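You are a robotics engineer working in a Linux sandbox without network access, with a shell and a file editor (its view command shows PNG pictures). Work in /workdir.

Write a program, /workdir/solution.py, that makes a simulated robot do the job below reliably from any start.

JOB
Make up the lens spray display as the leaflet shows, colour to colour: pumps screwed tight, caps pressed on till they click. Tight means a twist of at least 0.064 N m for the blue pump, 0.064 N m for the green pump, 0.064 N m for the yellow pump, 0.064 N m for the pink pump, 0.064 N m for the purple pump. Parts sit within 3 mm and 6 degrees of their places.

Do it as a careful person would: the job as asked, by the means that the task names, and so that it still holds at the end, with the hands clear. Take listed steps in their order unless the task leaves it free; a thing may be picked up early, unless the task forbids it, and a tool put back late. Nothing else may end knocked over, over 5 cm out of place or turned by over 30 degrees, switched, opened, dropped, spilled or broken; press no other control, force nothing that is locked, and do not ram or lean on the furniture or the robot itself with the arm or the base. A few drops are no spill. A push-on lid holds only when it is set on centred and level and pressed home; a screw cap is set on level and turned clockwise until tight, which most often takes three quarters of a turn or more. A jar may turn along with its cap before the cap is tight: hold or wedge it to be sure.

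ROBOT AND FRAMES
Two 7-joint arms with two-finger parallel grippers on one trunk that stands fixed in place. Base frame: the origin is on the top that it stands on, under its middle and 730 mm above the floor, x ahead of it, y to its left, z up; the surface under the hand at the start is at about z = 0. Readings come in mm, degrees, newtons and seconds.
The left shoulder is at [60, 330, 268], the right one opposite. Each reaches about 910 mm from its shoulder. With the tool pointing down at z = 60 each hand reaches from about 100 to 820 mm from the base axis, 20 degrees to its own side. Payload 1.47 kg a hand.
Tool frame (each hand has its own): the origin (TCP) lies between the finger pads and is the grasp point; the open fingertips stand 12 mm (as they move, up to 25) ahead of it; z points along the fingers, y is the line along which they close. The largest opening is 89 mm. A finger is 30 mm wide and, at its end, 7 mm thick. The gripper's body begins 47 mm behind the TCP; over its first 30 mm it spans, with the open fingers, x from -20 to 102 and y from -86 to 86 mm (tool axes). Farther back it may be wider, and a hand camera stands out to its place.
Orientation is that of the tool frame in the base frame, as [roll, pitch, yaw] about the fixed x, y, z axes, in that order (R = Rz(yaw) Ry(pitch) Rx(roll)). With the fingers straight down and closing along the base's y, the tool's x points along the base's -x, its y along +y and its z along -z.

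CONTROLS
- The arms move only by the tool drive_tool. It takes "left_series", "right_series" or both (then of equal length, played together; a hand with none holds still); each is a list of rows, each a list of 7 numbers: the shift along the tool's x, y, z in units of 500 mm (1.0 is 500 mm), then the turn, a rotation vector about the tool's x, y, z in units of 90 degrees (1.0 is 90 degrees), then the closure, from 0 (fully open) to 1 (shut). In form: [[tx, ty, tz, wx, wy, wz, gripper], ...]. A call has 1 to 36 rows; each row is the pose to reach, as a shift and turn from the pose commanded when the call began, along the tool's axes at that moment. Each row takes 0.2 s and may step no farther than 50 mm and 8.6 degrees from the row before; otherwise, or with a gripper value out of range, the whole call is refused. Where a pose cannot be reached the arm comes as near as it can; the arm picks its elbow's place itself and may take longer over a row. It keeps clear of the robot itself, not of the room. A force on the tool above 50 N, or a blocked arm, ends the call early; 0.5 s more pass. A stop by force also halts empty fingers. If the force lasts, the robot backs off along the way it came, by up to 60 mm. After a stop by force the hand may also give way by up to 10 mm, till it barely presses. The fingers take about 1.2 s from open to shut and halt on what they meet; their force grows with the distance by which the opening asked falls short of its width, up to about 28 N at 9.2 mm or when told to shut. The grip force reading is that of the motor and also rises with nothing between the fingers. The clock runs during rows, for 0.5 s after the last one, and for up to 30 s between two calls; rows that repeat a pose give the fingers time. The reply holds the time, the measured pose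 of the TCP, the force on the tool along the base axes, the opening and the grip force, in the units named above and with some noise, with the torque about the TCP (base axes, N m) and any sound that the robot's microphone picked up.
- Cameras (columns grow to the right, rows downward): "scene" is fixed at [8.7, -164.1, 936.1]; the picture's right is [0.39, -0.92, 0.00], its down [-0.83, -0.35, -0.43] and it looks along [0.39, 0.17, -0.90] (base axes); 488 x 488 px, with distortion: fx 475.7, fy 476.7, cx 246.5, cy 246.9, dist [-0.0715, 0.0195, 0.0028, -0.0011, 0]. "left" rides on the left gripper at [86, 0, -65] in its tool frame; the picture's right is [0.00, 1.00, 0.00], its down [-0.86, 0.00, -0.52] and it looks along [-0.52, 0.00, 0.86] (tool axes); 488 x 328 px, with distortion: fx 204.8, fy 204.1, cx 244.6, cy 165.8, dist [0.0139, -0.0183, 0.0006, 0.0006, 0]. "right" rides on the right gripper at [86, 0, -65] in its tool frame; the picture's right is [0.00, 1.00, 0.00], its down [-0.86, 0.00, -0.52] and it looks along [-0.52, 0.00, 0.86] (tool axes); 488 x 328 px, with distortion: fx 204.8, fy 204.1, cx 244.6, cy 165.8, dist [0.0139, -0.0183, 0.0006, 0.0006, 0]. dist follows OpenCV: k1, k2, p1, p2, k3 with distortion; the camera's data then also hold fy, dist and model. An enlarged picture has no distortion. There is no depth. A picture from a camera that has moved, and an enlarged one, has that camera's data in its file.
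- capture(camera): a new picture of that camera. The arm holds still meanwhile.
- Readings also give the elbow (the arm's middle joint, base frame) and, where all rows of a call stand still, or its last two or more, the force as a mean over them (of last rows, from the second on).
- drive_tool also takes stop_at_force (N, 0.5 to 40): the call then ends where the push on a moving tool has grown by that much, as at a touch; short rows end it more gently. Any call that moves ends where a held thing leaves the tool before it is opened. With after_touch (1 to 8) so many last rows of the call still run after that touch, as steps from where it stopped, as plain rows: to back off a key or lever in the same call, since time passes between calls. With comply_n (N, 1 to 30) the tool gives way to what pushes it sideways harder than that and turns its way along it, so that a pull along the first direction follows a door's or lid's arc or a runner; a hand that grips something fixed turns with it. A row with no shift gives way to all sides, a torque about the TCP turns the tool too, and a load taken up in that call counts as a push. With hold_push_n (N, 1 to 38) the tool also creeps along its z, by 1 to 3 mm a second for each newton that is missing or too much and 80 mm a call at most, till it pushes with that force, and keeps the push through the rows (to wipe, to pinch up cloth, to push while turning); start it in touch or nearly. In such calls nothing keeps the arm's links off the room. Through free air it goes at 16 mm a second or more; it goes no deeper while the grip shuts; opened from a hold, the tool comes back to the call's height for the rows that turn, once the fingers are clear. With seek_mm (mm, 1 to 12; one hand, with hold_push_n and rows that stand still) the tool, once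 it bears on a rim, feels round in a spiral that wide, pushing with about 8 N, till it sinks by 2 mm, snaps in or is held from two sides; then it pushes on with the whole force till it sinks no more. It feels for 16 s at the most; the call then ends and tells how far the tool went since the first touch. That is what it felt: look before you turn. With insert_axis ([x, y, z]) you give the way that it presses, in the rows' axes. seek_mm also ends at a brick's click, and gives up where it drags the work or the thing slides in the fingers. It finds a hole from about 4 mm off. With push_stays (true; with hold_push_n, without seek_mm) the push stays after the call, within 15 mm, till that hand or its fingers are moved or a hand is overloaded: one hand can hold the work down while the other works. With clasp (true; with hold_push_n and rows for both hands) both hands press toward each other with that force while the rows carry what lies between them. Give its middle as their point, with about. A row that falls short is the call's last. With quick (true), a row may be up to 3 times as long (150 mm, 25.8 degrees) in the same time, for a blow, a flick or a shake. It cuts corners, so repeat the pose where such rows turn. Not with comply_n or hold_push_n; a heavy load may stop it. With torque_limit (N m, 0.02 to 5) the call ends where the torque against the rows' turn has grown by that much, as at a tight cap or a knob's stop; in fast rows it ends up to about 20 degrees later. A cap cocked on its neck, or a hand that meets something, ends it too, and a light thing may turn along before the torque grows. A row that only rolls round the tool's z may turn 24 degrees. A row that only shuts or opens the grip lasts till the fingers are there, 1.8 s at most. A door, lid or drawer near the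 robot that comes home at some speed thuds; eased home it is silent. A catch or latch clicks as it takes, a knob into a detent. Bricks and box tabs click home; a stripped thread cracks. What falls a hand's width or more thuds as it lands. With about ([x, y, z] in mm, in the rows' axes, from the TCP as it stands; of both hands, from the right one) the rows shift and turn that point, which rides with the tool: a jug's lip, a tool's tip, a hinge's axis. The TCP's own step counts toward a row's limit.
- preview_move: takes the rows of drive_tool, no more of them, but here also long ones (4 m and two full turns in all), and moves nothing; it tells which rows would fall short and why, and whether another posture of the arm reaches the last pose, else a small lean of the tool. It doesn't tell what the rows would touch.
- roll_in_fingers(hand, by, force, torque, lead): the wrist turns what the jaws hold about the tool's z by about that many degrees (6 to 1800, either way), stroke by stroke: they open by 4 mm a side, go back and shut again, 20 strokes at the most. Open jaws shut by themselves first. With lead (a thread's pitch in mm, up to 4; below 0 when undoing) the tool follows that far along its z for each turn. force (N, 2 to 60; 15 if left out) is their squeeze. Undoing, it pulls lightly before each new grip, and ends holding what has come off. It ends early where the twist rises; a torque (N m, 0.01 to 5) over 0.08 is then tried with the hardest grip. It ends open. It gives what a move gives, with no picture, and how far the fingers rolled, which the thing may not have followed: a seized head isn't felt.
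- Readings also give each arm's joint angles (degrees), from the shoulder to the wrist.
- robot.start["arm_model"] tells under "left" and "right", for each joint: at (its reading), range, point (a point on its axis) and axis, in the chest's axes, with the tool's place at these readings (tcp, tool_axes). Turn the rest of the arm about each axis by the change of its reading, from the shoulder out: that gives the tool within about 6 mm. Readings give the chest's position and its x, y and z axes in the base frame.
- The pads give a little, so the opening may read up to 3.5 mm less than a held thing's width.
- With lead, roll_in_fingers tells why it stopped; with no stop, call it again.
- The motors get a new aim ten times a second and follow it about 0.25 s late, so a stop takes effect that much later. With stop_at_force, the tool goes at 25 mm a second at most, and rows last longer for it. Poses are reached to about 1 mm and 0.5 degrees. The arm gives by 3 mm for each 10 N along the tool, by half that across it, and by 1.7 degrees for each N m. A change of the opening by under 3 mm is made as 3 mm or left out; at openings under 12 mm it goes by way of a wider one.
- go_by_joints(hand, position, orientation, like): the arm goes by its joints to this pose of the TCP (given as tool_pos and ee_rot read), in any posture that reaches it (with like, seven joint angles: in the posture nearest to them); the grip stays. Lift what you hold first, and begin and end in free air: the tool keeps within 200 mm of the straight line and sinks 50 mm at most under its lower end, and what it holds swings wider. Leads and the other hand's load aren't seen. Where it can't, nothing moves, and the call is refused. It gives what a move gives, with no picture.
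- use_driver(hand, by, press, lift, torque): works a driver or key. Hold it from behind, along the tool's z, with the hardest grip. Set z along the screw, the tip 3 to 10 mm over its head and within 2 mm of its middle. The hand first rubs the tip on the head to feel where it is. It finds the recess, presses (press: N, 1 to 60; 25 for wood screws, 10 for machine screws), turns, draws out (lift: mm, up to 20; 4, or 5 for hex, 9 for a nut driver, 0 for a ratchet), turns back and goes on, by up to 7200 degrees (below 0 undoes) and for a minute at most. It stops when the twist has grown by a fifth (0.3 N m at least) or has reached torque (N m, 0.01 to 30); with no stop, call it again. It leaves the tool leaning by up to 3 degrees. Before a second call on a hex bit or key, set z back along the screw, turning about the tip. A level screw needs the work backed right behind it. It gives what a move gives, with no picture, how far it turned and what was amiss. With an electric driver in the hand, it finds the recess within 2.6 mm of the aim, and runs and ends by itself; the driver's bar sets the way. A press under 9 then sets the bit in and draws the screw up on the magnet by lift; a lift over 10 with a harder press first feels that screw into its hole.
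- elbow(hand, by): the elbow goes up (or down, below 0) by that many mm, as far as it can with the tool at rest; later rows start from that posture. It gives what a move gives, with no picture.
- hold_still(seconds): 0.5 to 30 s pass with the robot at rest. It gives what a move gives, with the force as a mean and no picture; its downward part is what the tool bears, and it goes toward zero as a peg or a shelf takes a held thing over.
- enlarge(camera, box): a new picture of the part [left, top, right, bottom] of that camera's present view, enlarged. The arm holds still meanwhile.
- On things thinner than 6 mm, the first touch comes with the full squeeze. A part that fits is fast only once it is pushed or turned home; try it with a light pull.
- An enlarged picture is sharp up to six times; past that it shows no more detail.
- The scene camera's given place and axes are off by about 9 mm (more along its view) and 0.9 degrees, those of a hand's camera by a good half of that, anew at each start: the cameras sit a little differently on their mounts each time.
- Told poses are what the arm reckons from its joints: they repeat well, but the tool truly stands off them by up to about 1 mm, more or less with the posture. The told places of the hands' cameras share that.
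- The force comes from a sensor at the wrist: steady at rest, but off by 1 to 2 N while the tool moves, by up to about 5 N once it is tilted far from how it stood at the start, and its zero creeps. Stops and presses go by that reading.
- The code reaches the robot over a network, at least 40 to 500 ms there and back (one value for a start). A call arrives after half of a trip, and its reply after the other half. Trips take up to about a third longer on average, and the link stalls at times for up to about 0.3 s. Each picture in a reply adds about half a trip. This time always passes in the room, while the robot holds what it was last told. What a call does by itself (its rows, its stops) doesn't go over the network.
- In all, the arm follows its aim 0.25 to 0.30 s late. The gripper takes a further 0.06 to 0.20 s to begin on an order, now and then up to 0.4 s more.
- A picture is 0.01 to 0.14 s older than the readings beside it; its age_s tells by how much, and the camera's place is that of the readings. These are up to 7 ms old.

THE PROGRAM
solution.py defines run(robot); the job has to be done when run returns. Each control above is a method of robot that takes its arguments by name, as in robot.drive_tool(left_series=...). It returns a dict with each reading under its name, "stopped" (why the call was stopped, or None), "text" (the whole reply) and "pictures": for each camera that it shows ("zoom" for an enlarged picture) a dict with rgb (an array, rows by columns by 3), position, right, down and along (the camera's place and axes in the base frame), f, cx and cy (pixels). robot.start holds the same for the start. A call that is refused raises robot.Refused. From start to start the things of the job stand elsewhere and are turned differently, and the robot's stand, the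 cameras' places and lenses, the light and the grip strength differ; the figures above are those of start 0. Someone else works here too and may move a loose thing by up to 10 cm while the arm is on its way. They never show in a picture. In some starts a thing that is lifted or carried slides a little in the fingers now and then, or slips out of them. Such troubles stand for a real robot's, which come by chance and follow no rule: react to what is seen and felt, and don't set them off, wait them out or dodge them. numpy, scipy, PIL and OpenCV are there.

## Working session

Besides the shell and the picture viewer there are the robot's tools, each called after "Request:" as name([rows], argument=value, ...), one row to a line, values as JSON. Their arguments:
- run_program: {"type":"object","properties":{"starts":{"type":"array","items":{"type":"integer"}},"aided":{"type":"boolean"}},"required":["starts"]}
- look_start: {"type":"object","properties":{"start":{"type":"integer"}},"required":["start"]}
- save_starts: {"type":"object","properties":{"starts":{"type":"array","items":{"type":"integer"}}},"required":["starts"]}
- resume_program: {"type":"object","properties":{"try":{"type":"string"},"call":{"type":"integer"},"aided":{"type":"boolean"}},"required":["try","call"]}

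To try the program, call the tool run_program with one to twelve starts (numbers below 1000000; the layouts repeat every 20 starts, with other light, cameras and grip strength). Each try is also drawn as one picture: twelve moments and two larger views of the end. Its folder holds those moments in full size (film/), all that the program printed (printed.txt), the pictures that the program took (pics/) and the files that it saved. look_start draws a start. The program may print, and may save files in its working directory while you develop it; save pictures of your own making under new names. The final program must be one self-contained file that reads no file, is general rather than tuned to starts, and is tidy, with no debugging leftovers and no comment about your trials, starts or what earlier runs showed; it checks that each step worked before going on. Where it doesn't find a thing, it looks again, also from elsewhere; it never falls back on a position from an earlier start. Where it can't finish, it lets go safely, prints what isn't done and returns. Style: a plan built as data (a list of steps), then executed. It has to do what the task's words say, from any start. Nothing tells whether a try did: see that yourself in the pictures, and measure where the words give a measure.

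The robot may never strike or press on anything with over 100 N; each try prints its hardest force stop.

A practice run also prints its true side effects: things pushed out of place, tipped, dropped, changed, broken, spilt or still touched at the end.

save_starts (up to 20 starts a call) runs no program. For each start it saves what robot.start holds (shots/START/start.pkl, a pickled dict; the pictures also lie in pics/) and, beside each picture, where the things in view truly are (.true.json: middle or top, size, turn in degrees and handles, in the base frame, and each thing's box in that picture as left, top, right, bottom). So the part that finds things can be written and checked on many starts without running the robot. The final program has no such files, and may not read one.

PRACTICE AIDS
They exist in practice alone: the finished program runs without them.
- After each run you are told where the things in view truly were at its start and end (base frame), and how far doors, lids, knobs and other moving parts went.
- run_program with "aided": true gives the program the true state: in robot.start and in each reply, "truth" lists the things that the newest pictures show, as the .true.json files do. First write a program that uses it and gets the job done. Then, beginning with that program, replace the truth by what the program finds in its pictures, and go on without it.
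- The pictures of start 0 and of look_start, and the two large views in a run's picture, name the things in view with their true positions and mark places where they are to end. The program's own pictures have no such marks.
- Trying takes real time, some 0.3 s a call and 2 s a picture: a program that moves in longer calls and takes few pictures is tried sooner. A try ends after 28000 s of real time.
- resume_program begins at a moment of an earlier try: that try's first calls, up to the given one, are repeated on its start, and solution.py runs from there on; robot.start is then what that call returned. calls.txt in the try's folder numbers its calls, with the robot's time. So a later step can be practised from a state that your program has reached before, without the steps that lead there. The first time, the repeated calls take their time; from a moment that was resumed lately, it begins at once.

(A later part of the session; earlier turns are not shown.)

Request:
run_program(starts=[22,24,25,26,27,29,30,31,32,33,34,35], aided=true)

```text
start 22: the program ran to its end; ended at 51 s after 41 calls; force stops 0; side effects: none; picture: runs/023_start22/film.png
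truly, at the start (base frame, mm): counter block middle [330.0, -30.0, 14.0], turned -90.0 degrees; blue bottle middle [401.0, 178.0, 39.0], turned 44.0 degrees; green bottle middle [108.0, 142.0, 39.0], turned -178.0 degrees; yellow bottle middle [348.0, 221.0, 39.0], turned -76.0 degrees; pink bottle middle [445.0, 262.0, 39.0], turned 110.0 degrees; purple bottle middle [246.0, 195.0, 39.0], turned -147.0 degrees; header card middle [330.0, -253.0, 83.0], turned 0.0 degrees; blue pump middle [156.0, 211.0, 12.0], turned -24.0 degrees; blue cap middle [436.0, -311.0, 12.0], turned 51.0 degrees; green cap middle [281.0, -195.0, 12.0], turned 25.0 degrees; yellow pump middle [234.0, -15.0, 12.0], turned 3.0 degrees; yellow cap middle [243.0, 59.0, 12.0], turned -6.0 degrees; pink pump middle [410.0, 94.0, 12.0], turned -69.0 degrees; pink cap middle [154.0, -59.0, 12.0], turned 90.0 degrees; purple pump middle [106.0, -30.0, 12.0], turned -89.0 degrees; purple cap middle [164.0, 289.0, 12.0], turned 177.0 degrees
truly, at the end (base frame, mm): counter block middle [330.0, -30.0, 14.0], turned -90.0 degrees; blue bottle middle [401.0, 178.0, 39.0], turned 44.0 degrees; green bottle middle [108.0, 142.0, 39.0], turned -178.0 degrees; yellow bottle middle [348.0, 221.0, 39.0], turned -76.0 degrees; pink bottle middle [445.0, 262.0, 39.0], turned 110.0 degrees; purple bottle middle [246.0, 195.0, 39.0], turned -147.0 degrees; header card middle [330.0, -253.0, 83.0], turned 0.0 degrees; blue pump middle [156.0, 211.0, 12.0], turned -24.0 degrees; blue cap middle [436.0, -311.0, 12.0], turned 51.0 degrees; green pump middle [171.0, -241.0, 12.0], turned 77.0 degrees; green cap middle [281.0, -195.0, 12.0], turned 25.0 degrees; yellow pump middle [234.0, -15.0, 12.0],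 turned 3.0 degrees; yellow cap middle [243.0, 59.0, 12.0], turned -6.0 degrees; pink pump middle [410.0, 94.0, 12.0], turned -69.0 degrees; pink cap middle [154.0, -59.0, 12.0], turned 90.0 degrees; purple pump middle [106.0, -30.0, 12.0], turned -89.0 degrees

start 24: the program ran to its end; ended at 56 s after 41 calls; force stops 0; side effects: none; picture: runs/023_start24/film.png
truly, at the start (base frame, mm): counter block middle [330.0, 20.0, 14.0], turned -90.0 degrees; blue bottle middle [465.0, 310.0, 39.0], turned -60.0 degrees; green bottle middle [229.0, 186.0, 39.0], turned 128.0 degrees; yellow bottle middle [225.0, 315.0, 39.0], turned -72.0 degrees; pink bottle middle [395.0, 315.0, 39.0], turned 44.0 degrees; purple bottle middle [35.0, 213.0, 39.0], turned -88.0 degrees; header card middle [355.0, -241.0, 83.0], turned 31.0 degrees; blue pump middle [329.0, 219.0, 11.0], turned 113.0 degrees; blue cap middle [65.0, 71.0, 12.0], turned -33.0 degrees; green pump middle [425.0, -111.0, 12.0], turned 146.0 degrees; green cap middle [400.0, -11.0, 12.0], turned 70.0 degrees; yellow pump middle [467.0, 220.0, 12.0], turned -97.0 degrees; yellow cap middle [179.0, -162.0, 12.0], turned -48.0 degrees; pink pump middle [386.0, 232.0, 11.0], turned -9.0 degrees; pink cap middle [239.0, 54.0, 12.0], turned -45.0 degrees; purple pump middle [499.0, 44.0, 12.0], turned 90.0 degrees
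truly, at the end (base frame, mm): counter block middle [330.0, 20.0, 14.0], turned -90.0 degrees; blue bottle middle [465.0, 310.0, 39.0], turned -60.0 degrees; green bottle middle [229.0, 186.0, 39.0], turned 128.0 degrees; yellow bottle middle [225.0, 315.0, 39.0], turned -72.0 degrees; pink bottle middle [395.0, 315.0, 39.0], turned 44.0 degrees; purple bottle middle [35.0, 213.0, 39.0], turned -88.0 degrees; header card middle [355.0, -241.0, 83.0], turned 31.0 degrees; blue pump middle [329.0, 219.0, 11.0], turned 113.0 degrees; blue cap middle [65.0, 71.0, 12.0], turned -33.0 degrees; green pump middle [425.0, -111.0, 12.0], turned 146.0 degrees; green cap middle [400.0, -11.0, 12.0], turned 70.0 degrees; yellow pump middle [467.0, 220.0, 12.0], turned -97.0 degrees; yellow cap middle [179.0, -162.0, 12.0], turned -48.0 degrees; pink pump middle [386.0, 232.0, 11.0], turned -9.0 degrees; pink cap middle [239.0, 54.0, 12.0], turned -45.0 degrees; purple pump middle [499.0, 44.0, 12.0], turned 90.0 degrees

start 25: the program ran to its end; ended at 53 s after 41 calls; force stops 0; side effects: none; picture: runs/023_start25/film.png
truly, at the start (base frame, mm): counter block middle [380.0, 20.0, 14.0], turned -90.0 degrees; blue bottle middle [399.0, 271.0, 39.0], turned 64.0 degrees; green bottle middle [323.0, 291.0, 39.0], turned 85.0 degrees; yellow bottle middle [296.0, 82.0, 39.0], turned -170.0 degrees; pink bottle middle [260.0, 280.0, 39.0], turned -81.0 degrees; purple bottle middle [480.0, 207.0, 39.0], turned -59.0 degrees; header card middle [343.0, -235.0, 83.0], turned -31.0 degrees; blue pump middle [468.0, 12.0, 12.0], turned -88.0 degrees; blue cap middle [189.0, 48.0, 12.0], turned 18.0 degrees; green pump middle [258.0, -11.0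, 12.0], turned -36.0 degrees; green cap middle [189.0, -86.0, 12.0], turned -73.0 degrees; yellow pump middle [492.0, 279.0, 12.0], turned -158.0 degrees; yellow cap middle [165.0, 100.0, 12.0], turned 13.0 degrees; pink pump middle [371.0, 212.0, 12.0], turned -20.0 degrees; pink cap middle [448.0, 131.0, 12.0], turned 65.0 degrees; purple pump middle [269.0, 158.0, 12.0], turned 138.0 degrees
truly, at the end (base frame, mm): counter block middle [380.0, 20.0, 14.0], turned -90.0 degrees; blue bottle middle [399.0, 271.0, 39.0], turned 64.0 degrees; green bottle middle [323.0, 291.0, 39.0], turned 85.0 degrees; yellow bottle middle [296.0, 82.0, 39.0], turned -170.0 degrees; pink bottle middle [260.0, 280.0, 39.0], turned -81.0 degrees; purple bottle middle [480.0, 207.0, 39.0], turned -59.0 degrees; header card middle [343.0, -235.0, 83.0], turned -31.0 degrees; blue pump middle [468.0, 12.0, 12.0], turned -88.0 degrees; blue cap middle [189.0, 48.0, 12.0], turned 18.0 degrees; green pump middle [258.0, -11.0, 12.0], turned -36.0 degrees; green cap middle [189.0, -86.0, 12.0], turned -73.0 degrees; yellow pump middle [492.0, 279.0, 12.0], turned -158.0 degrees; yellow cap middle [165.0, 100.0, 12.0], turned 13.0 degrees; pink pump middle [371.0, 212.0, 12.0], turned -20.0 degrees; pink cap middle [448.0, 131.0, 12.0], turned 65.0 degrees; purple pump middle [269.0, 158.0, 12.0], turned 138.0 degrees

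start 26: the program ran to its end; ended at 50 s after 41 calls; force stops 0; side effects: none; picture: runs/023_start26/film.png
truly, at the start (base frame, mm): counter block middle [287.0, 33.0, 14.0], turned -82.0 degrees; blue bottle middle [102.0, 81.0, 39.0], turned -53.0 degrees; green bottle middle [165.0, 146.0, 39.0], turned -54.0 degrees; yellow bottle middle [392.0, 145.0, 39.0], turned -7.0 degrees; pink bottle middle [458.0, 324.0, 39.0], turned -140.0 degrees; purple bottle middle [233.0, 244.0, 39.0], turned 4.0 degrees; header card middle [315.0, -243.0, 83.0], turned 2.0 degrees; blue pump middle [494.0, 201.0, 12.0], turned 97.0 degrees; blue cap middle [384.0, 90.0, 12.0], turned 137.0 degrees; green pump middle [497.0, 114.0, 11.0], turned -20.0 degrees; green cap middle [178.0, -63.0, 12.0], turned 90.0 degrees; yellow pump middle [177.0, 67.0, 12.0], turned -130.0 degrees; yellow cap middle [440.0, -176.0, 12.0], turned -112.0 degrees; pink pump middle [417.0, 213.0, 12.0], turned 24.0 degrees; pink cap middle [90.0, -14.0, 12.0], turned 38.0 degrees; purple pump middle [464.0, -138.0, 11.0], turned -82.0 degrees
truly, at the end (base frame, mm): counter block middle [287.0, 33.0, 14.0], turned -82.0 degrees; blue bottle middle [102.0, 81.0, 39.0], turned -53.0 degrees; green bottle middle [165.0, 146.0, 39.0], turned -54.0 degrees; yellow bottle middle [392.0, 145.0, 39.0], turned -7.0 degrees; pink bottle middle [458.0, 324.0, 39.0], turned -140.0 degrees; purple bottle middle [233.0, 244.0, 39.0], turned 4.0 degrees; header card middle [315.0, -243.0, 83.0], turned 2.0 degrees; blue pump middle [494.0, 201.0, 12.0], turned 97.0 degrees; blue cap middle [384.0, 90.0, 12.0], turned 137.0 degrees; green pump middle [497.0, 114.0, 11.0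], turned -20.0 degrees; green cap middle [178.0, -63.0, 12.0], turned 90.0 degrees; yellow pump middle [177.0, 67.0, 12.0], turned -130.0 degrees; yellow cap middle [440.0, -176.0, 12.0], turned -112.0 degrees; pink pump middle [417.0, 213.0, 12.0], turned 24.0 degrees; pink cap middle [90.0, -14.0, 12.0], turned 38.0 degrees; purple pump middle [464.0, -138.0, 11.0], turned -82.0 degrees

start 27: the program ran to its end; ended at 51 s after 41 calls; force stops 0; side effects: none; picture: runs/023_start27/film.png
truly, at the start (base frame, mm): counter block middle [348.0, -13.0, 14.0], turned -99.0 degrees; blue bottle middle [327.0, 263.0, 39.0], turned 31.0 degrees; green bottle middle [247.0, 228.0, 39.0], turned 174.0 degrees; yellow bottle middle [254.0, 113.0, 39.0], turned 8.0 degrees; pink bottle middle [525.0, 270.0, 39.0], turned 47.0 degrees; purple bottle middle [444.0, 312.0, 39.0], turned -160.0 degrees; header card middle [355.0, -193.0, 83.0], turned 2.0 degrees; blue pump middle [352.0, -284.0, 12.0], turned -172.0 degrees; blue cap middle [510.0, -158.0, 12.0], turned 151.0 degrees; green pump middle [454.0, 49.0, 12.0], turned -117.0 degrees; green cap middle [171.0, -116.0, 12.0], turned -96.0 degrees; yellow pump middle [227.0, -63.0, 12.0], turned 17.0 degrees; yellow cap middle [133.0, 136.0, 12.0], turned -140.0 degrees; pink pump middle [568.0, -168.0, 12.0], turned -93.0 degrees; pink cap middle [186.0, 123.0, 12.0], turned 52.0 degrees; purple pump middle [401.0, 194.0, 12.0], turned 164.0 degrees
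truly, at the end (base frame, mm): counter block middle [348.0, -13.0, 14.0], turned -99.0 degrees; blue bottle middle [327.0, 263.0, 39.0], turned 31.0 degrees; green bottle middle [247.0, 228.0, 39.0], turned 174.0 degrees; yellow bottle middle [254.0, 113.0, 39.0], turned 8.0 degrees; pink bottle middle [525.0, 270.0, 39.0], turned 47.0 degrees; purple bottle middle [444.0, 312.0, 39.0], turned -160.0 degrees; header card middle [355.0, -193.0, 83.0], turned 2.0 degrees; blue pump middle [352.0, -284.0, 12.0], turned -172.0 degrees; blue cap middle [510.0, -158.0, 12.0], turned 151.0 degrees; green pump middle [454.0, 49.0, 12.0], turned -117.0 degrees; green cap middle [171.0, -116.0, 12.0], turned -96.0 degrees; yellow pump middle [227.0, -63.0, 12.0], turned 17.0 degrees; yellow cap middle [133.0, 136.0, 12.0], turned -140.0 degrees; pink pump middle [568.0, -168.0, 12.0], turned -93.0 degrees; pink cap middle [186.0, 123.0, 12.0], turned 52.0 degrees; purple pump middle [401.0, 194.0, 12.0], turned 164.0 degrees

start 29: the program ran to its end; ended at 49 s after 41 calls; force stops 0; side effects: none; picture: runs/023_start29/film.png
truly, at the start (base frame, mm): counter block middle [337.0, 64.0, 14.0], turned -85.0 degrees; blue bottle middle [249.0, 211.0, 39.0], turned 134.0 degrees; green bottle middle [89.0, 241.0, 39.0], turned 87.0 degrees; yellow bottle middle [237.0, -37.0, 39.0], turned 15.0 degrees; pink bottle middle [174.0, 171.0, 39.0], turned 127.0 degrees; purple bottle middle [368.0, 243.0, 39.0], turned -120.0 degrees; header card middle [426.0, -215.0, 83.0], turned -3.0 degrees; blue pump middle [492.0, -148.0, 12.0], turned -26.0 degrees; blue cap middle [263.0, -199.0, 12.0], turned 173.0 degrees; green pump middle [495.0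, 122.0, 12.0], turned 81.0 degrees; green cap middle [214.0, -158.0, 12.0], turned -55.0 degrees; yellow pump middle [423.0, -144.0, 12.0], turned -152.0 degrees; yellow cap middle [233.0, 60.0, 12.0], turned -104.0 degrees; pink pump middle [448.0, 242.0, 12.0], turned -88.0 degrees; pink cap middle [358.0, -112.0, 12.0], turned 15.0 degrees; purple pump middle [127.0, -29.0, 12.0], turned -21.0 degrees
truly, at the end (base frame, mm): counter block middle [337.0, 64.0, 14.0], turned -85.0 degrees; blue bottle middle [249.0, 211.0, 39.0], turned 134.0 degrees; green bottle middle [89.0, 241.0, 39.0], turned 87.0 degrees; yellow bottle middle [237.0, -37.0, 39.0], turned 15.0 degrees; pink bottle middle [174.0, 171.0, 39.0], turned 127.0 degrees; purple bottle middle [368.0, 243.0, 39.0], turned -120.0 degrees; header card middle [426.0, -215.0, 83.0], turned -3.0 degrees; blue pump middle [492.0, -148.0, 12.0], turned -26.0 degrees; blue cap middle [263.0, -199.0, 12.0], turned 173.0 degrees; green pump middle [495.0, 122.0, 12.0], turned 81.0 degrees; green cap middle [214.0, -158.0, 12.0], turned -55.0 degrees; yellow pump middle [423.0, -144.0, 12.0], turned -152.0 degrees; yellow cap middle [233.0, 60.0, 12.0], turned -104.0 degrees; pink pump middle [448.0, 242.0, 12.0], turned -88.0 degrees; pink cap middle [358.0, -112.0, 12.0], turned 15.0 degrees; purple pump middle [127.0, -29.0, 12.0], turned -21.0 degrees

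start 30: the program ran to its end; ended at 66 s after 41 calls; force stops 0; side effects: none; picture: runs/023_start30/film.png
truly, at the start (base frame, mm): counter block middle [360.0, -66.0, 14.0], turned -89.0 degrees; blue bottle middle [321.0, 156.0, 39.0], turned 178.0 degrees; green bottle middle [267.0, 115.0, 39.0], turned -92.0 degrees; yellow bottle middle [395.0, 149.0, 39.0], turned 6.0 degrees; pink bottle middle [276.0, 24.0, 39.0], turned -165.0 degrees; purple bottle middle [90.0, 91.0, 39.0], turned -98.0 degrees; header card middle [379.0, -350.0, 83.0], turned 1.0 degrees; blue pump middle [446.0, -123.0, 12.0], turned 85.0 degrees; blue cap middle [232.0, -232.0, 12.0], turned 72.0 degrees; green pump middle [386.0, -258.0, 12.0], turned -178.0 degrees; green cap middle [287.0, -68.0, 12.0], turned 99.0 degrees; yellow pump middle [445.0, 19.0, 12.0], turned 71.0 degrees; yellow cap middle [108.0, -75.0, 12.0], turned -156.0 degrees; pink pump middle [450.0, 119.0, 12.0], turned 95.0 degrees; pink cap middle [160.0, 9.0, 12.0], turned 127.0 degrees; purple pump middle [523.0, -311.0, 12.0], turned 89.0 degrees
truly, at the end (base frame, mm): counter block middle [360.0, -66.0, 14.0], turned -89.0 degrees; blue bottle middle [321.0, 156.0, 39.0], turned 178.0 degrees; green bottle middle [267.0, 115.0, 39.0], turned -92.0 degrees; yellow bottle middle [395.0, 149.0, 39.0], turned 6.0 degrees; pink bottle middle [276.0, 24.0, 39.0], turned -165.0 degrees; purple bottle middle [90.0, 91.0, 39.0], turned -98.0 degrees; header card middle [379.0, -350.0, 83.0], turned 1.0 degrees; blue pump middle [446.0, -123.0, 12.0], turned 85.0 degrees; blue cap middle [232.0, -232.0, 12.0], turned 72.0 degrees; green pump middle [386.0, -258.0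, 12.0], turned -178.0 degrees; green cap middle [287.0, -68.0, 12.0], turned 99.0 degrees; yellow pump middle [445.0, 19.0, 12.0], turned 71.0 degrees; yellow cap middle [108.0, -75.0, 12.0], turned -156.0 degrees; pink pump middle [450.0, 119.0, 12.0], turned 95.0 degrees; pink cap middle [160.0, 9.0, 12.0], turned 127.0 degrees; purple pump middle [523.0, -311.0, 12.0], turned 89.0 degrees

start 31: the program crashed; ended at 0 s after 0 calls; force stops 0; side effects: none; picture: runs/023_start31/film.png
truly, at the start (base frame, mm): counter block middle [300.0, 57.0, 14.0], turned -91.0 degrees; blue bottle middle [256.0, 294.0, 39.0], turned -61.0 degrees; green bottle middle [170.0, -27.0, 39.0], turned 71.0 degrees; yellow bottle middle [394.0, 297.0, 39.0], turned 97.0 degrees; header card middle [336.0, -217.0, 83.0], turned 0.0 degrees; blue pump middle [337.0, -128.0, 12.0], turned -84.0 degrees; blue cap middle [227.0, 241.0, 12.0], turned 121.0 degrees; green cap middle [211.0, -111.0, 12.0], turned 176.0 degrees; yellow pump middle [152.0, 103.0, 12.0], turned 17.0 degrees; yellow cap middle [307.0, 268.0, 12.0], turned 26.0 degrees; pink pump middle [141.0, 235.0, 12.0], turned -171.0 degrees; pink cap middle [224.0, -4.0, 12.0], turned 1.0 degrees; purple pump middle [411.0, 176.0, 12.0], turned -19.0 degrees; purple cap middle [144.0, 164.0, 12.0], turned 165.0 degrees; card holder middle [336.0, -219.0, 10.0], turned 0.0 degrees; black temple middle [423.0, 475.0, 74.0], turned -90.0 degrees
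truly, at the end (base frame, mm): counter block middle [300.0, 57.0, 14.0], turned -91.0 degrees; blue bottle middle [256.0, 294.0, 39.0], turned -61.0 degrees; green bottle middle [170.0, -27.0, 39.0], turned 71.0 degrees; yellow bottle middle [394.0, 297.0, 39.0], turned 97.0 degrees; header card middle [336.0, -217.0, 83.0], turned 0.0 degrees; blue pump middle [337.0, -128.0, 12.0], turned -84.0 degrees; blue cap middle [227.0, 241.0, 12.0], turned 121.0 degrees; green cap middle [211.0, -111.0, 12.0], turned 176.0 degrees; yellow pump middle [152.0, 103.0, 12.0], turned 17.0 degrees; yellow cap middle [307.0, 268.0, 12.0], turned 26.0 degrees; pink pump middle [141.0, 235.0, 12.0], turned -171.0 degrees; pink cap middle [224.0, -4.0, 12.0], turned 1.0 degrees; purple pump middle [411.0, 176.0, 12.0], turned -19.0 degrees; purple cap middle [144.0, 164.0, 12.0], turned 165.0 degrees; card holder middle [336.0, -219.0, 10.0], turned 0.0 degrees; black temple middle [423.0, 475.0, 74.0], turned -90.0 degrees
Traceback (most recent call last):
  File "solution.py", line 521, in run
    view(r,330,-400,400,90,10)
    ~~~~^^^^^^^^^^^^^^^^^^^^^^
  File "solution.py", line 516, in view
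    go(H,h,[station(*s)])
    ~~^^^^^^^^^^^^^^^^^^^
  File "solution.py", line 497, in go
    print('plan',len(P),len(path),t1-t0,time.time()-t1)
                        ~~~^^^^^^
TypeError: object of type 'NoneType' has no len()

start 32: the program ran to its end; ended at 69 s after 41 calls; force stops 0; side effects: none; picture: runs/023_start32/film.png
truly, at the start (base frame, mm): counter block middle [413.0, -85.0, 14.0], turned -89.0 degrees; blue bottle middle [384.0, 135.0, 39.0], turned 97.0 degrees; green bottle middle [302.0, 109.0, 39.0], turned 82.0 degrees; yellow bottle middle [476.0, 235.0, 39.0], turned -10.0 degrees; pink bottle middle [323.0, 34.0, 39.0], turned -87.0 degrees; purple bottle middle [193.0, 215.0, 39.0], turned -27.0 degrees; header card middle [272.0, -308.0, 83.0], turned -3.0 degrees; blue pump middle [511.0, -280.0, 12.0], turned 162.0 degrees; blue cap middle [159.0, -140.0, 12.0], turned 162.0 degrees; green pump middle [555.0, 77.0, 12.0], turned -123.0 degrees; green cap middle [478.0, 154.0, 12.0], turned -14.0 degrees; yellow pump middle [294.0, -152.0, 12.0], turned -125.0 degrees; yellow cap middle [223.0, 64.0, 12.0], turned 129.0 degrees; pink cap middle [238.0, -56.0, 12.0], turned -131.0 degrees; purple pump middle [176.0, 38.0, 12.0], turned 114.0 degrees; purple cap middle [232.0, 163.0, 12.0], turned 92.0 degrees
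truly, at the end (base frame, mm): counter block middle [413.0, -85.0, 14.0], turned -89.0 degrees; blue bottle middle [384.0, 135.0, 39.0], turned 97.0 degrees; green bottle middle [302.0, 109.0, 39.0], turned 82.0 degrees; yellow bottle middle [476.0, 235.0, 39.0], turned -10.0 degrees; pink bottle middle [323.0, 34.0, 39.0], turned -87.0 degrees; purple bottle middle [193.0, 215.0, 39.0], turned -27.0 degrees; header card middle [272.0, -308.0, 83.0], turned -3.0 degrees; blue pump middle [511.0, -280.0, 12.0], turned 162.0 degrees; blue cap middle [159.0, -140.0, 12.0], turned 162.0 degrees; green pump middle [555.0, 77.0, 12.0], turned -123.0 degrees; green cap middle [478.0, 154.0, 12.0], turned -14.0 degrees; yellow pump middle [294.0, -152.0, 12.0], turned -125.0 degrees; yellow cap middle [223.0, 64.0, 12.0], turned 129.0 degrees; pink pump middle [547.0, -42.0, 12.0], turned -103.0 degrees; pink cap middle [238.0, -56.0, 12.0], turned -131.0 degrees; purple pump middle [176.0, 38.0, 12.0], turned 114.0 degrees

start 33: the program ran to its end; ended at 52 s after 41 calls; force stops 0; side effects: none; picture: runs/023_start33/film.png
truly, at the start (base frame, mm): counter block middle [402.0, 15.0, 14.0], turned -93.0 degrees; blue bottle middle [324.0, 267.0, 39.0], turned 134.0 degrees; green bottle middle [502.0, 201.0, 39.0], turned -10.0 degrees; yellow bottle middle [166.0, 160.0, 39.0], turned 122.0 degrees; pink bottle middle [267.0, 261.0, 39.0], turned 161.0 degrees; purple bottle middle [498.0, 300.0, 39.0], turned -147.0 degrees; header card middle [396.0, -205.0, 83.0], turned -18.0 degrees; blue pump middle [316.0, -51.0, 12.0], turned -104.0 degrees; blue cap middle [294.0, 55.0, 12.0], turned 161.0 degrees; green pump middle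 [425.0, 217.0, 12.0], turned 109.0 degrees; green cap middle [240.0, -221.0, 12.0], turned 130.0 degrees; yellow pump middle [189.0, 52.0, 12.0], turned -40.0 degrees; yellow cap middle [262.0, 5.0, 12.0], turned 71.0 degrees; pink pump middle [339.0, 207.0, 12.0], turned -51.0 degrees; pink cap middle [233.0, -115.0, 12.0], turned 152.0 degrees; purple pump middle [143.0, -83.0, 12.0], turned 15.0 degrees
truly, at the end (base frame, mm): counter block middle [402.0, 15.0, 14.0], turned -93.0 degrees; blue bottle middle [324.0, 267.0, 39.0], turned 134.0 degrees; green bottle middle [502.0, 201.0, 39.0], turned -10.0 degrees; yellow bottle middle [166.0, 160.0, 39.0], turned 122.0 degrees; pink bottle middle [267.0, 261.0, 39.0], turned 161.0 degrees; purple bottle middle [498.0, 300.0, 39.0], turned -147.0 degrees; header card middle [396.0, -205.0, 83.0], turned -18.0 degrees; blue pump middle [316.0, -51.0, 12.0], turned -104.0 degrees; blue cap middle [294.0, 55.0, 12.0], turned 161.0 degrees; green pump middle [425.0, 217.0, 12.0], turned 109.0 degrees; green cap middle [240.0, -221.0, 12.0], turned 130.0 degrees; yellow pump middle [189.0, 52.0, 12.0], turned -40.0 degrees; yellow cap middle [262.0, 5.0, 12.0], turned 71.0 degrees; pink pump middle [339.0, 207.0, 12.0], turned -51.0 degrees; pink cap middle [233.0, -115.0, 12.0], turned 152.0 degrees; purple pump middle [143.0, -83.0, 12.0], turned 15.0 degrees

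start 34: the program ran to its end; ended at 55 s after 41 calls; force stops 0; side effects: none; picture: runs/023_start34/film.png
truly, at the start (base frame, mm): counter block middle [395.0, -73.0, 14.0], turned -91.0 degrees; blue bottle middle [264.0, 138.0, 39.0], turned 72.0 degrees; green bottle middle [329.0, 149.0, 39.0], turned 38.0 degrees; yellow bottle middle [201.0, 142.0, 39.0], turned -149.0 degrees; pink bottle middle [214.0, 213.0, 39.0], turned -72.0 degrees; purple bottle middle [270.0, -167.0, 39.0], turned -73.0 degrees; header card middle [334.0, -247.0, 83.0], turned 4.0 degrees; blue pump middle [257.0, -4.0, 12.0], turned 12.0 degrees; blue cap middle [296.0, 199.0, 12.0], turned 47.0 degrees; green pump middle [488.0, 120.0, 12.0], turned 45.0 degrees; green cap middle [424.0, 155.0, 12.0], turned 164.0 degrees; yellow pump middle [491.0, -292.0, 12.0], turned 80.0 degrees; yellow cap middle [363.0, 89.0, 12.0], turned -74.0 degrees; pink pump middle [540.0, 52.0, 12.0], turned -82.0 degrees; pink cap middle [544.0, -269.0, 12.0], turned 67.0 degrees; purple pump middle [388.0, -369.0, 12.0], turned -28.0 degrees
truly, at the end (base frame, mm): counter block middle [395.0, -73.0, 14.0], turned -91.0 degrees; blue bottle middle [264.0, 138.0, 39.0], turned 72.0 degrees; green bottle middle [329.0, 149.0, 39.0], turned 38.0 degrees; yellow bottle middle [201.0, 142.0, 39.0], turned -149.0 degrees; pink bottle middle [214.0, 213.0, 39.0], turned -72.0 degrees; purple bottle middle [270.0, -167.0, 39.0], turned -73.0 degrees; header card middle [334.0, -247.0, 83.0], turned 4.0 degrees; blue pump middle [257.0, -4.0, 12.0], turned 12.0 degrees; blue cap middle [296.0, 199.0, 12.0], turned 47.0 degrees; green pump middle [488.0, 120.0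, 12.0], turned 45.0 degrees; green cap middle [424.0, 155.0, 12.0], turned 164.0 degrees; yellow pump middle [491.0, -292.0, 12.0], turned 80.0 degrees; yellow cap middle [363.0, 89.0, 12.0], turned -74.0 degrees; pink pump middle [540.0, 52.0, 12.0], turned -82.0 degrees; pink cap middle [544.0, -269.0, 12.0], turned 67.0 degrees; purple pump middle [388.0, -369.0, 12.0], turned -28.0 degrees

start 35: the program ran to its end; ended at 76 s after 41 calls; force stops 0; side effects: none; picture: runs/023_start35/film.png
truly, at the start (base frame, mm): counter block middle [384.0, -121.0, 14.0], turned -88.0 degrees; blue bottle middle [311.0, 146.0, 39.0], turned -130.0 degrees; green bottle middle [267.0, 244.0, 39.0], turned 72.0 degrees; yellow bottle middle [125.0, 190.0, 39.0], turned -13.0 degrees; pink bottle middle [278.0, 32.0, 39.0], turned 154.0 degrees; purple bottle middle [145.0, 63.0, 39.0], turned 10.0 degrees; header card middle [437.0, -303.0, 83.0], turned 0.0 degrees; blue pump middle [303.0, 100.0, 12.0], turned 0.0 degrees; blue cap middle [127.0, -24.0, 12.0], turned 31.0 degrees; green pump middle [262.0, -99.0, 12.0], turned -98.0 degrees; green cap middle [309.0, -20.0, 12.0], turned -157.0 degrees; yellow pump middle [536.0, -126.0, 49.0], turned 57.0 degrees; yellow cap middle [249.0, -175.0, 12.0], turned 153.0 degrees; pink pump middle [213.0, 164.0, 12.0], turned 145.0 degrees; pink cap middle [460.0, -244.0, 12.0], turned 24.0 degrees; purple pump middle [458.0, 35.0, 12.0], turned 91.0 degrees
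truly, at the end (base frame, mm): counter block middle [384.0, -121.0, 14.0], turned -88.0 degrees; blue bottle middle [311.0, 146.0, 39.0], turned -130.0 degrees; green bottle middle [267.0, 244.0, 39.0], turned 72.0 degrees; yellow bottle middle [125.0, 190.0, 39.0], turned -13.0 degrees; pink bottle middle [278.0, 32.0, 39.0], turned 154.0 degrees; purple bottle middle [145.0, 63.0, 39.0], turned 10.0 degrees; header card middle [437.0, -303.0, 83.0], turned 0.0 degrees; blue pump middle [303.0, 100.0, 12.0], turned 0.0 degrees; blue cap middle [127.0, -24.0, 12.0], turned 31.0 degrees; green pump middle [262.0, -99.0, 12.0], turned -98.0 degrees; green cap middle [309.0, -20.0, 12.0], turned -157.0 degrees; yellow pump middle [536.0, -126.0, 49.0], turned 57.0 degrees; yellow cap middle [249.0, -175.0, 12.0], turned 153.0 degrees; pink pump middle [213.0, 164.0, 12.0], turned 145.0 degrees; pink cap middle [460.0, -244.0, 12.0], turned 24.0 degrees; purple pump middle [458.0, 35.0, 12.0], turned 91.0 degrees
```

Request:
run_program(starts=[36,37,38,39], aided=true)

```text
start 36: the program ran to its end; ended at 55 s after 41 calls; force stops 0; side effects: none; picture: runs/024_start36/film.png
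truly, at the start (base frame, mm): counter block middle [331.0, 2.0, 14.0], turned -91.0 degrees; blue bottle middle [382.0, 208.0, 39.0], turned 159.0 degrees; green bottle middle [220.0, -44.0, 39.0], turned -46.0 degrees; yellow bottle middle [317.0, 201.0, 39.0], turned 35.0 degrees; pink bottle middle [140.0, -32.0, 39.0], turned -172.0 degrees; purple bottle middle [202.0, 314.0, 39.0], turned -50.0 degrees; header card middle [399.0, -230.0, 83.0], turned -9.0 degrees; blue pump middle [454.0, 219.0, 12.0], turned 71.0 degrees; blue cap middle [112.0, 39.0, 12.0], turned 106.0 degrees; green pump middle [221.0, -196.0, 12.0], turned -22.0 degrees; green cap middle [256.0, 60.0, 12.0], turned -86.0 degrees; yellow pump middle [207.0, 37.0, 12.0], turned 101.0 degrees; yellow cap middle [199.0, -107.0, 12.0], turned -154.0 degrees; pink pump middle [408.0, -36.0, 12.0], turned 83.0 degrees; pink cap middle [209.0, 264.0, 12.0], turned -34.0 degrees; purple pump middle [235.0, 200.0, 12.0], turned -14.0 degrees
truly, at the end (base frame, mm): counter block middle [331.0, 2.0, 14.0], turned -91.0 degrees; blue bottle middle [382.0, 208.0, 39.0], turned 159.0 degrees; green bottle middle [220.0, -44.0, 39.0], turned -46.0 degrees; yellow bottle middle [317.0, 201.0, 39.0], turned 35.0 degrees; pink bottle middle [140.0, -32.0, 39.0], turned -172.0 degrees; purple bottle middle [202.0, 314.0, 39.0], turned -50.0 degrees; header card middle [399.0, -230.0, 83.0], turned -9.0 degrees; blue pump middle [454.0, 219.0, 12.0], turned 71.0 degrees; blue cap middle [112.0, 39.0, 12.0], turned 106.0 degrees; green pump middle [221.0, -196.0, 12.0], turned -22.0 degrees; green cap middle [256.0, 60.0, 12.0], turned -86.0 degrees; yellow pump middle [207.0, 37.0, 12.0], turned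 101.0 degrees; yellow cap middle [199.0, -107.0, 12.0], turned -154.0 degrees; pink pump middle [408.0, -36.0, 12.0], turned 83.0 degrees; pink cap middle [209.0, 264.0, 12.0], turned -34.0 degrees; purple pump middle [235.0, 200.0, 12.0], turned -14.0 degrees

start 37: the program ran to its end; ended at 49 s after 41 calls; force stops 0; side effects: none; picture: runs/024_start37/film.png
truly, at the start (base frame, mm): counter block middle [376.0, -64.0, 14.0], turned -90.0 degrees; blue bottle middle [203.0, 74.0, 39.0], turned -10.0 degrees; green bottle middle [261.0, 21.0, 39.0], turned 171.0 degrees; yellow bottle middle [376.0, 146.0, 39.0], turned -55.0 degrees; pink bottle middle [276.0, -129.0, 39.0], turned 72.0 degrees; purple bottle middle [167.0, 220.0, 39.0], turned -170.0 degrees; header card middle [380.0, -303.0, 83.0], turned 0.0 degrees; blue pump middle [544.0, -250.0, 12.0], turned 97.0 degrees; blue cap middle [230.0, -42.0, 12.0], turned 38.0 degrees; green pump middle [199.0, -331.0, 12.0], turned -20.0 degrees; green cap middle [308.0, 80.0, 12.0], turned -10.0 degrees; yellow pump middle [443.0, 220.0, 12.0], turned 23.0 degrees; yellow cap middle [184.0, -249.0, 12.0], turned -125.0 degrees; pink pump middle [498.0, 122.0, 12.0], turned 102.0 degrees; pink cap middle [294.0, -40.0, 12.0], turned 104.0 degrees; purple pump middle [310.0, -245.0, 12.0], turned -171.0 degrees
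truly, at the end (base frame, mm): counter block middle [376.0, -64.0, 14.0], turned -90.0 degrees; blue bottle middle [203.0, 74.0, 39.0], turned -10.0 degrees; green bottle middle [261.0, 21.0, 39.0], turned 171.0 degrees; yellow bottle middle [376.0, 146.0, 39.0], turned -55.0 degrees; pink bottle middle [276.0, -129.0, 39.0], turned 72.0 degrees; purple bottle middle [167.0, 220.0, 39.0], turned -170.0 degrees; header card middle [380.0, -303.0, 83.0], turned 0.0 degrees; blue pump middle [544.0, -250.0, 12.0], turned 97.0 degrees; blue cap middle [230.0, -42.0, 12.0], turned 38.0 degrees; green pump middle [199.0, -331.0, 12.0], turned -20.0 degrees; green cap middle [308.0, 80.0, 12.0], turned -10.0 degrees; yellow pump middle [443.0, 220.0, 12.0], turned 23.0 degrees; yellow cap middle [184.0, -249.0, 12.0], turned -125.0 degrees; pink pump middle [498.0, 122.0, 12.0], turned 102.0 degrees; pink cap middle [294.0, -40.0, 12.0], turned 104.0 degrees; purple pump middle [310.0, -245.0, 12.0], turned -171.0 degrees

start 38: the program ran to its end; ended at 50 s after 41 calls; force stops 0; side effects: none; picture: runs/024_start38/film.png
truly, at the start (base frame, mm): counter block middle [389.0, 43.0, 14.0], turned -75.0 degrees; blue bottle middle [537.0, 190.0, 39.0], turned -111.0 degrees; green bottle middle [168.0, 7.0, 39.0], turned 27.0 degrees; yellow bottle middle [284.0, 131.0, 39.0], turned -11.0 degrees; pink bottle middle [266.0, 268.0, 39.0], turned -6.0 degrees; purple bottle middle [456.0, 240.0, 39.0], turned 58.0 degrees; header card middle [285.0, -221.0, 83.0], turned -31.0 degrees; blue pump middle [524.0, 295.0, 12.0], turned -2.0 degrees; blue cap middle [256.0, 217.0, 12.0], turned 51.0 degrees; green pump middle [263.0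, -22.0, 12.0], turned -170.0 degrees; green cap middle [488.0, 342.0, 12.0], turned -145.0 degrees; yellow pump middle [541.0, -78.0, 11.0], turned 3.0 degrees; yellow cap middle [382.0, 263.0, 12.0], turned 70.0 degrees; pink pump middle [505.0, 130.0, 49.0], turned -90.0 degrees; pink cap middle [208.0, 234.0, 12.0], turned 74.0 degrees; purple pump middle [461.0, -170.0, 12.0], turned -109.0 degrees
truly, at the end (base frame, mm): counter block middle [389.0, 43.0, 14.0], turned -75.0 degrees; blue bottle middle [537.0, 190.0, 39.0], turned -111.0 degrees; green bottle middle [168.0, 7.0, 39.0], turned 27.0 degrees; yellow bottle middle [284.0, 131.0, 39.0], turned -11.0 degrees; pink bottle middle [266.0, 268.0, 39.0], turned -6.0 degrees; purple bottle middle [456.0, 240.0, 39.0], turned 58.0 degrees; header card middle [285.0, -221.0, 83.0], turned -31.0 degrees; blue pump middle [524.0, 295.0, 12.0], turned -2.0 degrees; blue cap middle [256.0, 217.0, 12.0], turned 51.0 degrees; green pump middle [263.0, -22.0, 12.0], turned -170.0 degrees; green cap middle [488.0, 342.0, 12.0], turned -145.0 degrees; yellow pump middle [541.0, -78.0, 11.0], turned 3.0 degrees; yellow cap middle [382.0, 263.0, 12.0], turned 70.0 degrees; pink pump middle [505.0, 130.0, 49.0], turned -90.0 degrees; pink cap middle [208.0, 234.0, 12.0], turned 74.0 degrees; purple pump middle [461.0, -170.0, 12.0], turned -109.0 degrees

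start 39: the program ran to its end; ended at 65 s after 41 calls; force stops 0; side effects: none; picture: runs/024_start39/film.png
truly, at the start (base frame, mm): counter block middle [346.0, -41.0, 14.0], turned -96.0 degrees; blue bottle middle [123.0, 179.0, 39.0], turned -99.0 degrees; green bottle middle [127.0, 60.0, 39.0], turned -78.0 degrees; yellow bottle middle [476.0, 250.0, 39.0], turned -140.0 degrees; pink bottle middle [219.0, 171.0, 39.0], turned -3.0 degrees; purple bottle middle [218.0, -15.0, 39.0], turned -69.0 degrees; header card middle [460.0, -254.0, 83.0], turned -5.0 degrees; blue pump middle [395.0, 150.0, 12.0], turned 90.0 degrees; blue cap middle [264.0, -42.0, 12.0], turned 7.0 degrees; green pump middle [297.0, -292.0, 12.0], turned -171.0 degrees; green cap middle [519.0, 158.0, 12.0], turned 115.0 degrees; yellow pump middle [449.0, -168.0, 12.0], turned -140.0 degrees; yellow cap middle [453.0, -100.0, 12.0], turned 132.0 degrees; pink pump middle [293.0, 151.0, 12.0], turned -90.0 degrees; pink cap middle [266.0, 58.0, 12.0], turned -179.0 degrees; purple pump middle [451.0, 37.0, 12.0], turned 80.0 degrees
truly, at the end (base frame, mm): counter block middle [346.0, -41.0, 14.0], turned -96.0 degrees; blue bottle middle [123.0, 179.0, 39.0], turned -99.0 degrees; green bottle middle [127.0, 60.0, 39.0], turned -78.0 degrees; yellow bottle middle [476.0, 250.0, 39.0], turned -140.0 degrees; pink bottle middle [219.0, 171.0, 39.0], turned -3.0 degrees; purple bottle middle [218.0, -15.0, 39.0], turned -69.0 degrees; header card middle [460.0, -254.0, 83.0], turned -5.0 degrees; blue pump middle [395.0, 150.0, 12.0], turned 90.0 degrees; blue cap middle [264.0, -42.0, 12.0], turned 7.0 degrees; green pump middle [297.0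, -292.0, 12.0], turned -171.0 degrees; green cap middle [519.0, 158.0, 12.0], turned 115.0 degrees; yellow pump middle [449.0, -168.0, 12.0], turned -140.0 degrees; yellow cap middle [453.0, -100.0, 12.0], turned 132.0 degrees; pink pump middle [293.0, 151.0, 12.0], turned -90.0 degrees; pink cap middle [266.0, 58.0, 12.0], turned -179.0 degrees; purple pump middle [451.0, 37.0, 12.0], turned 80.0 degrees
```

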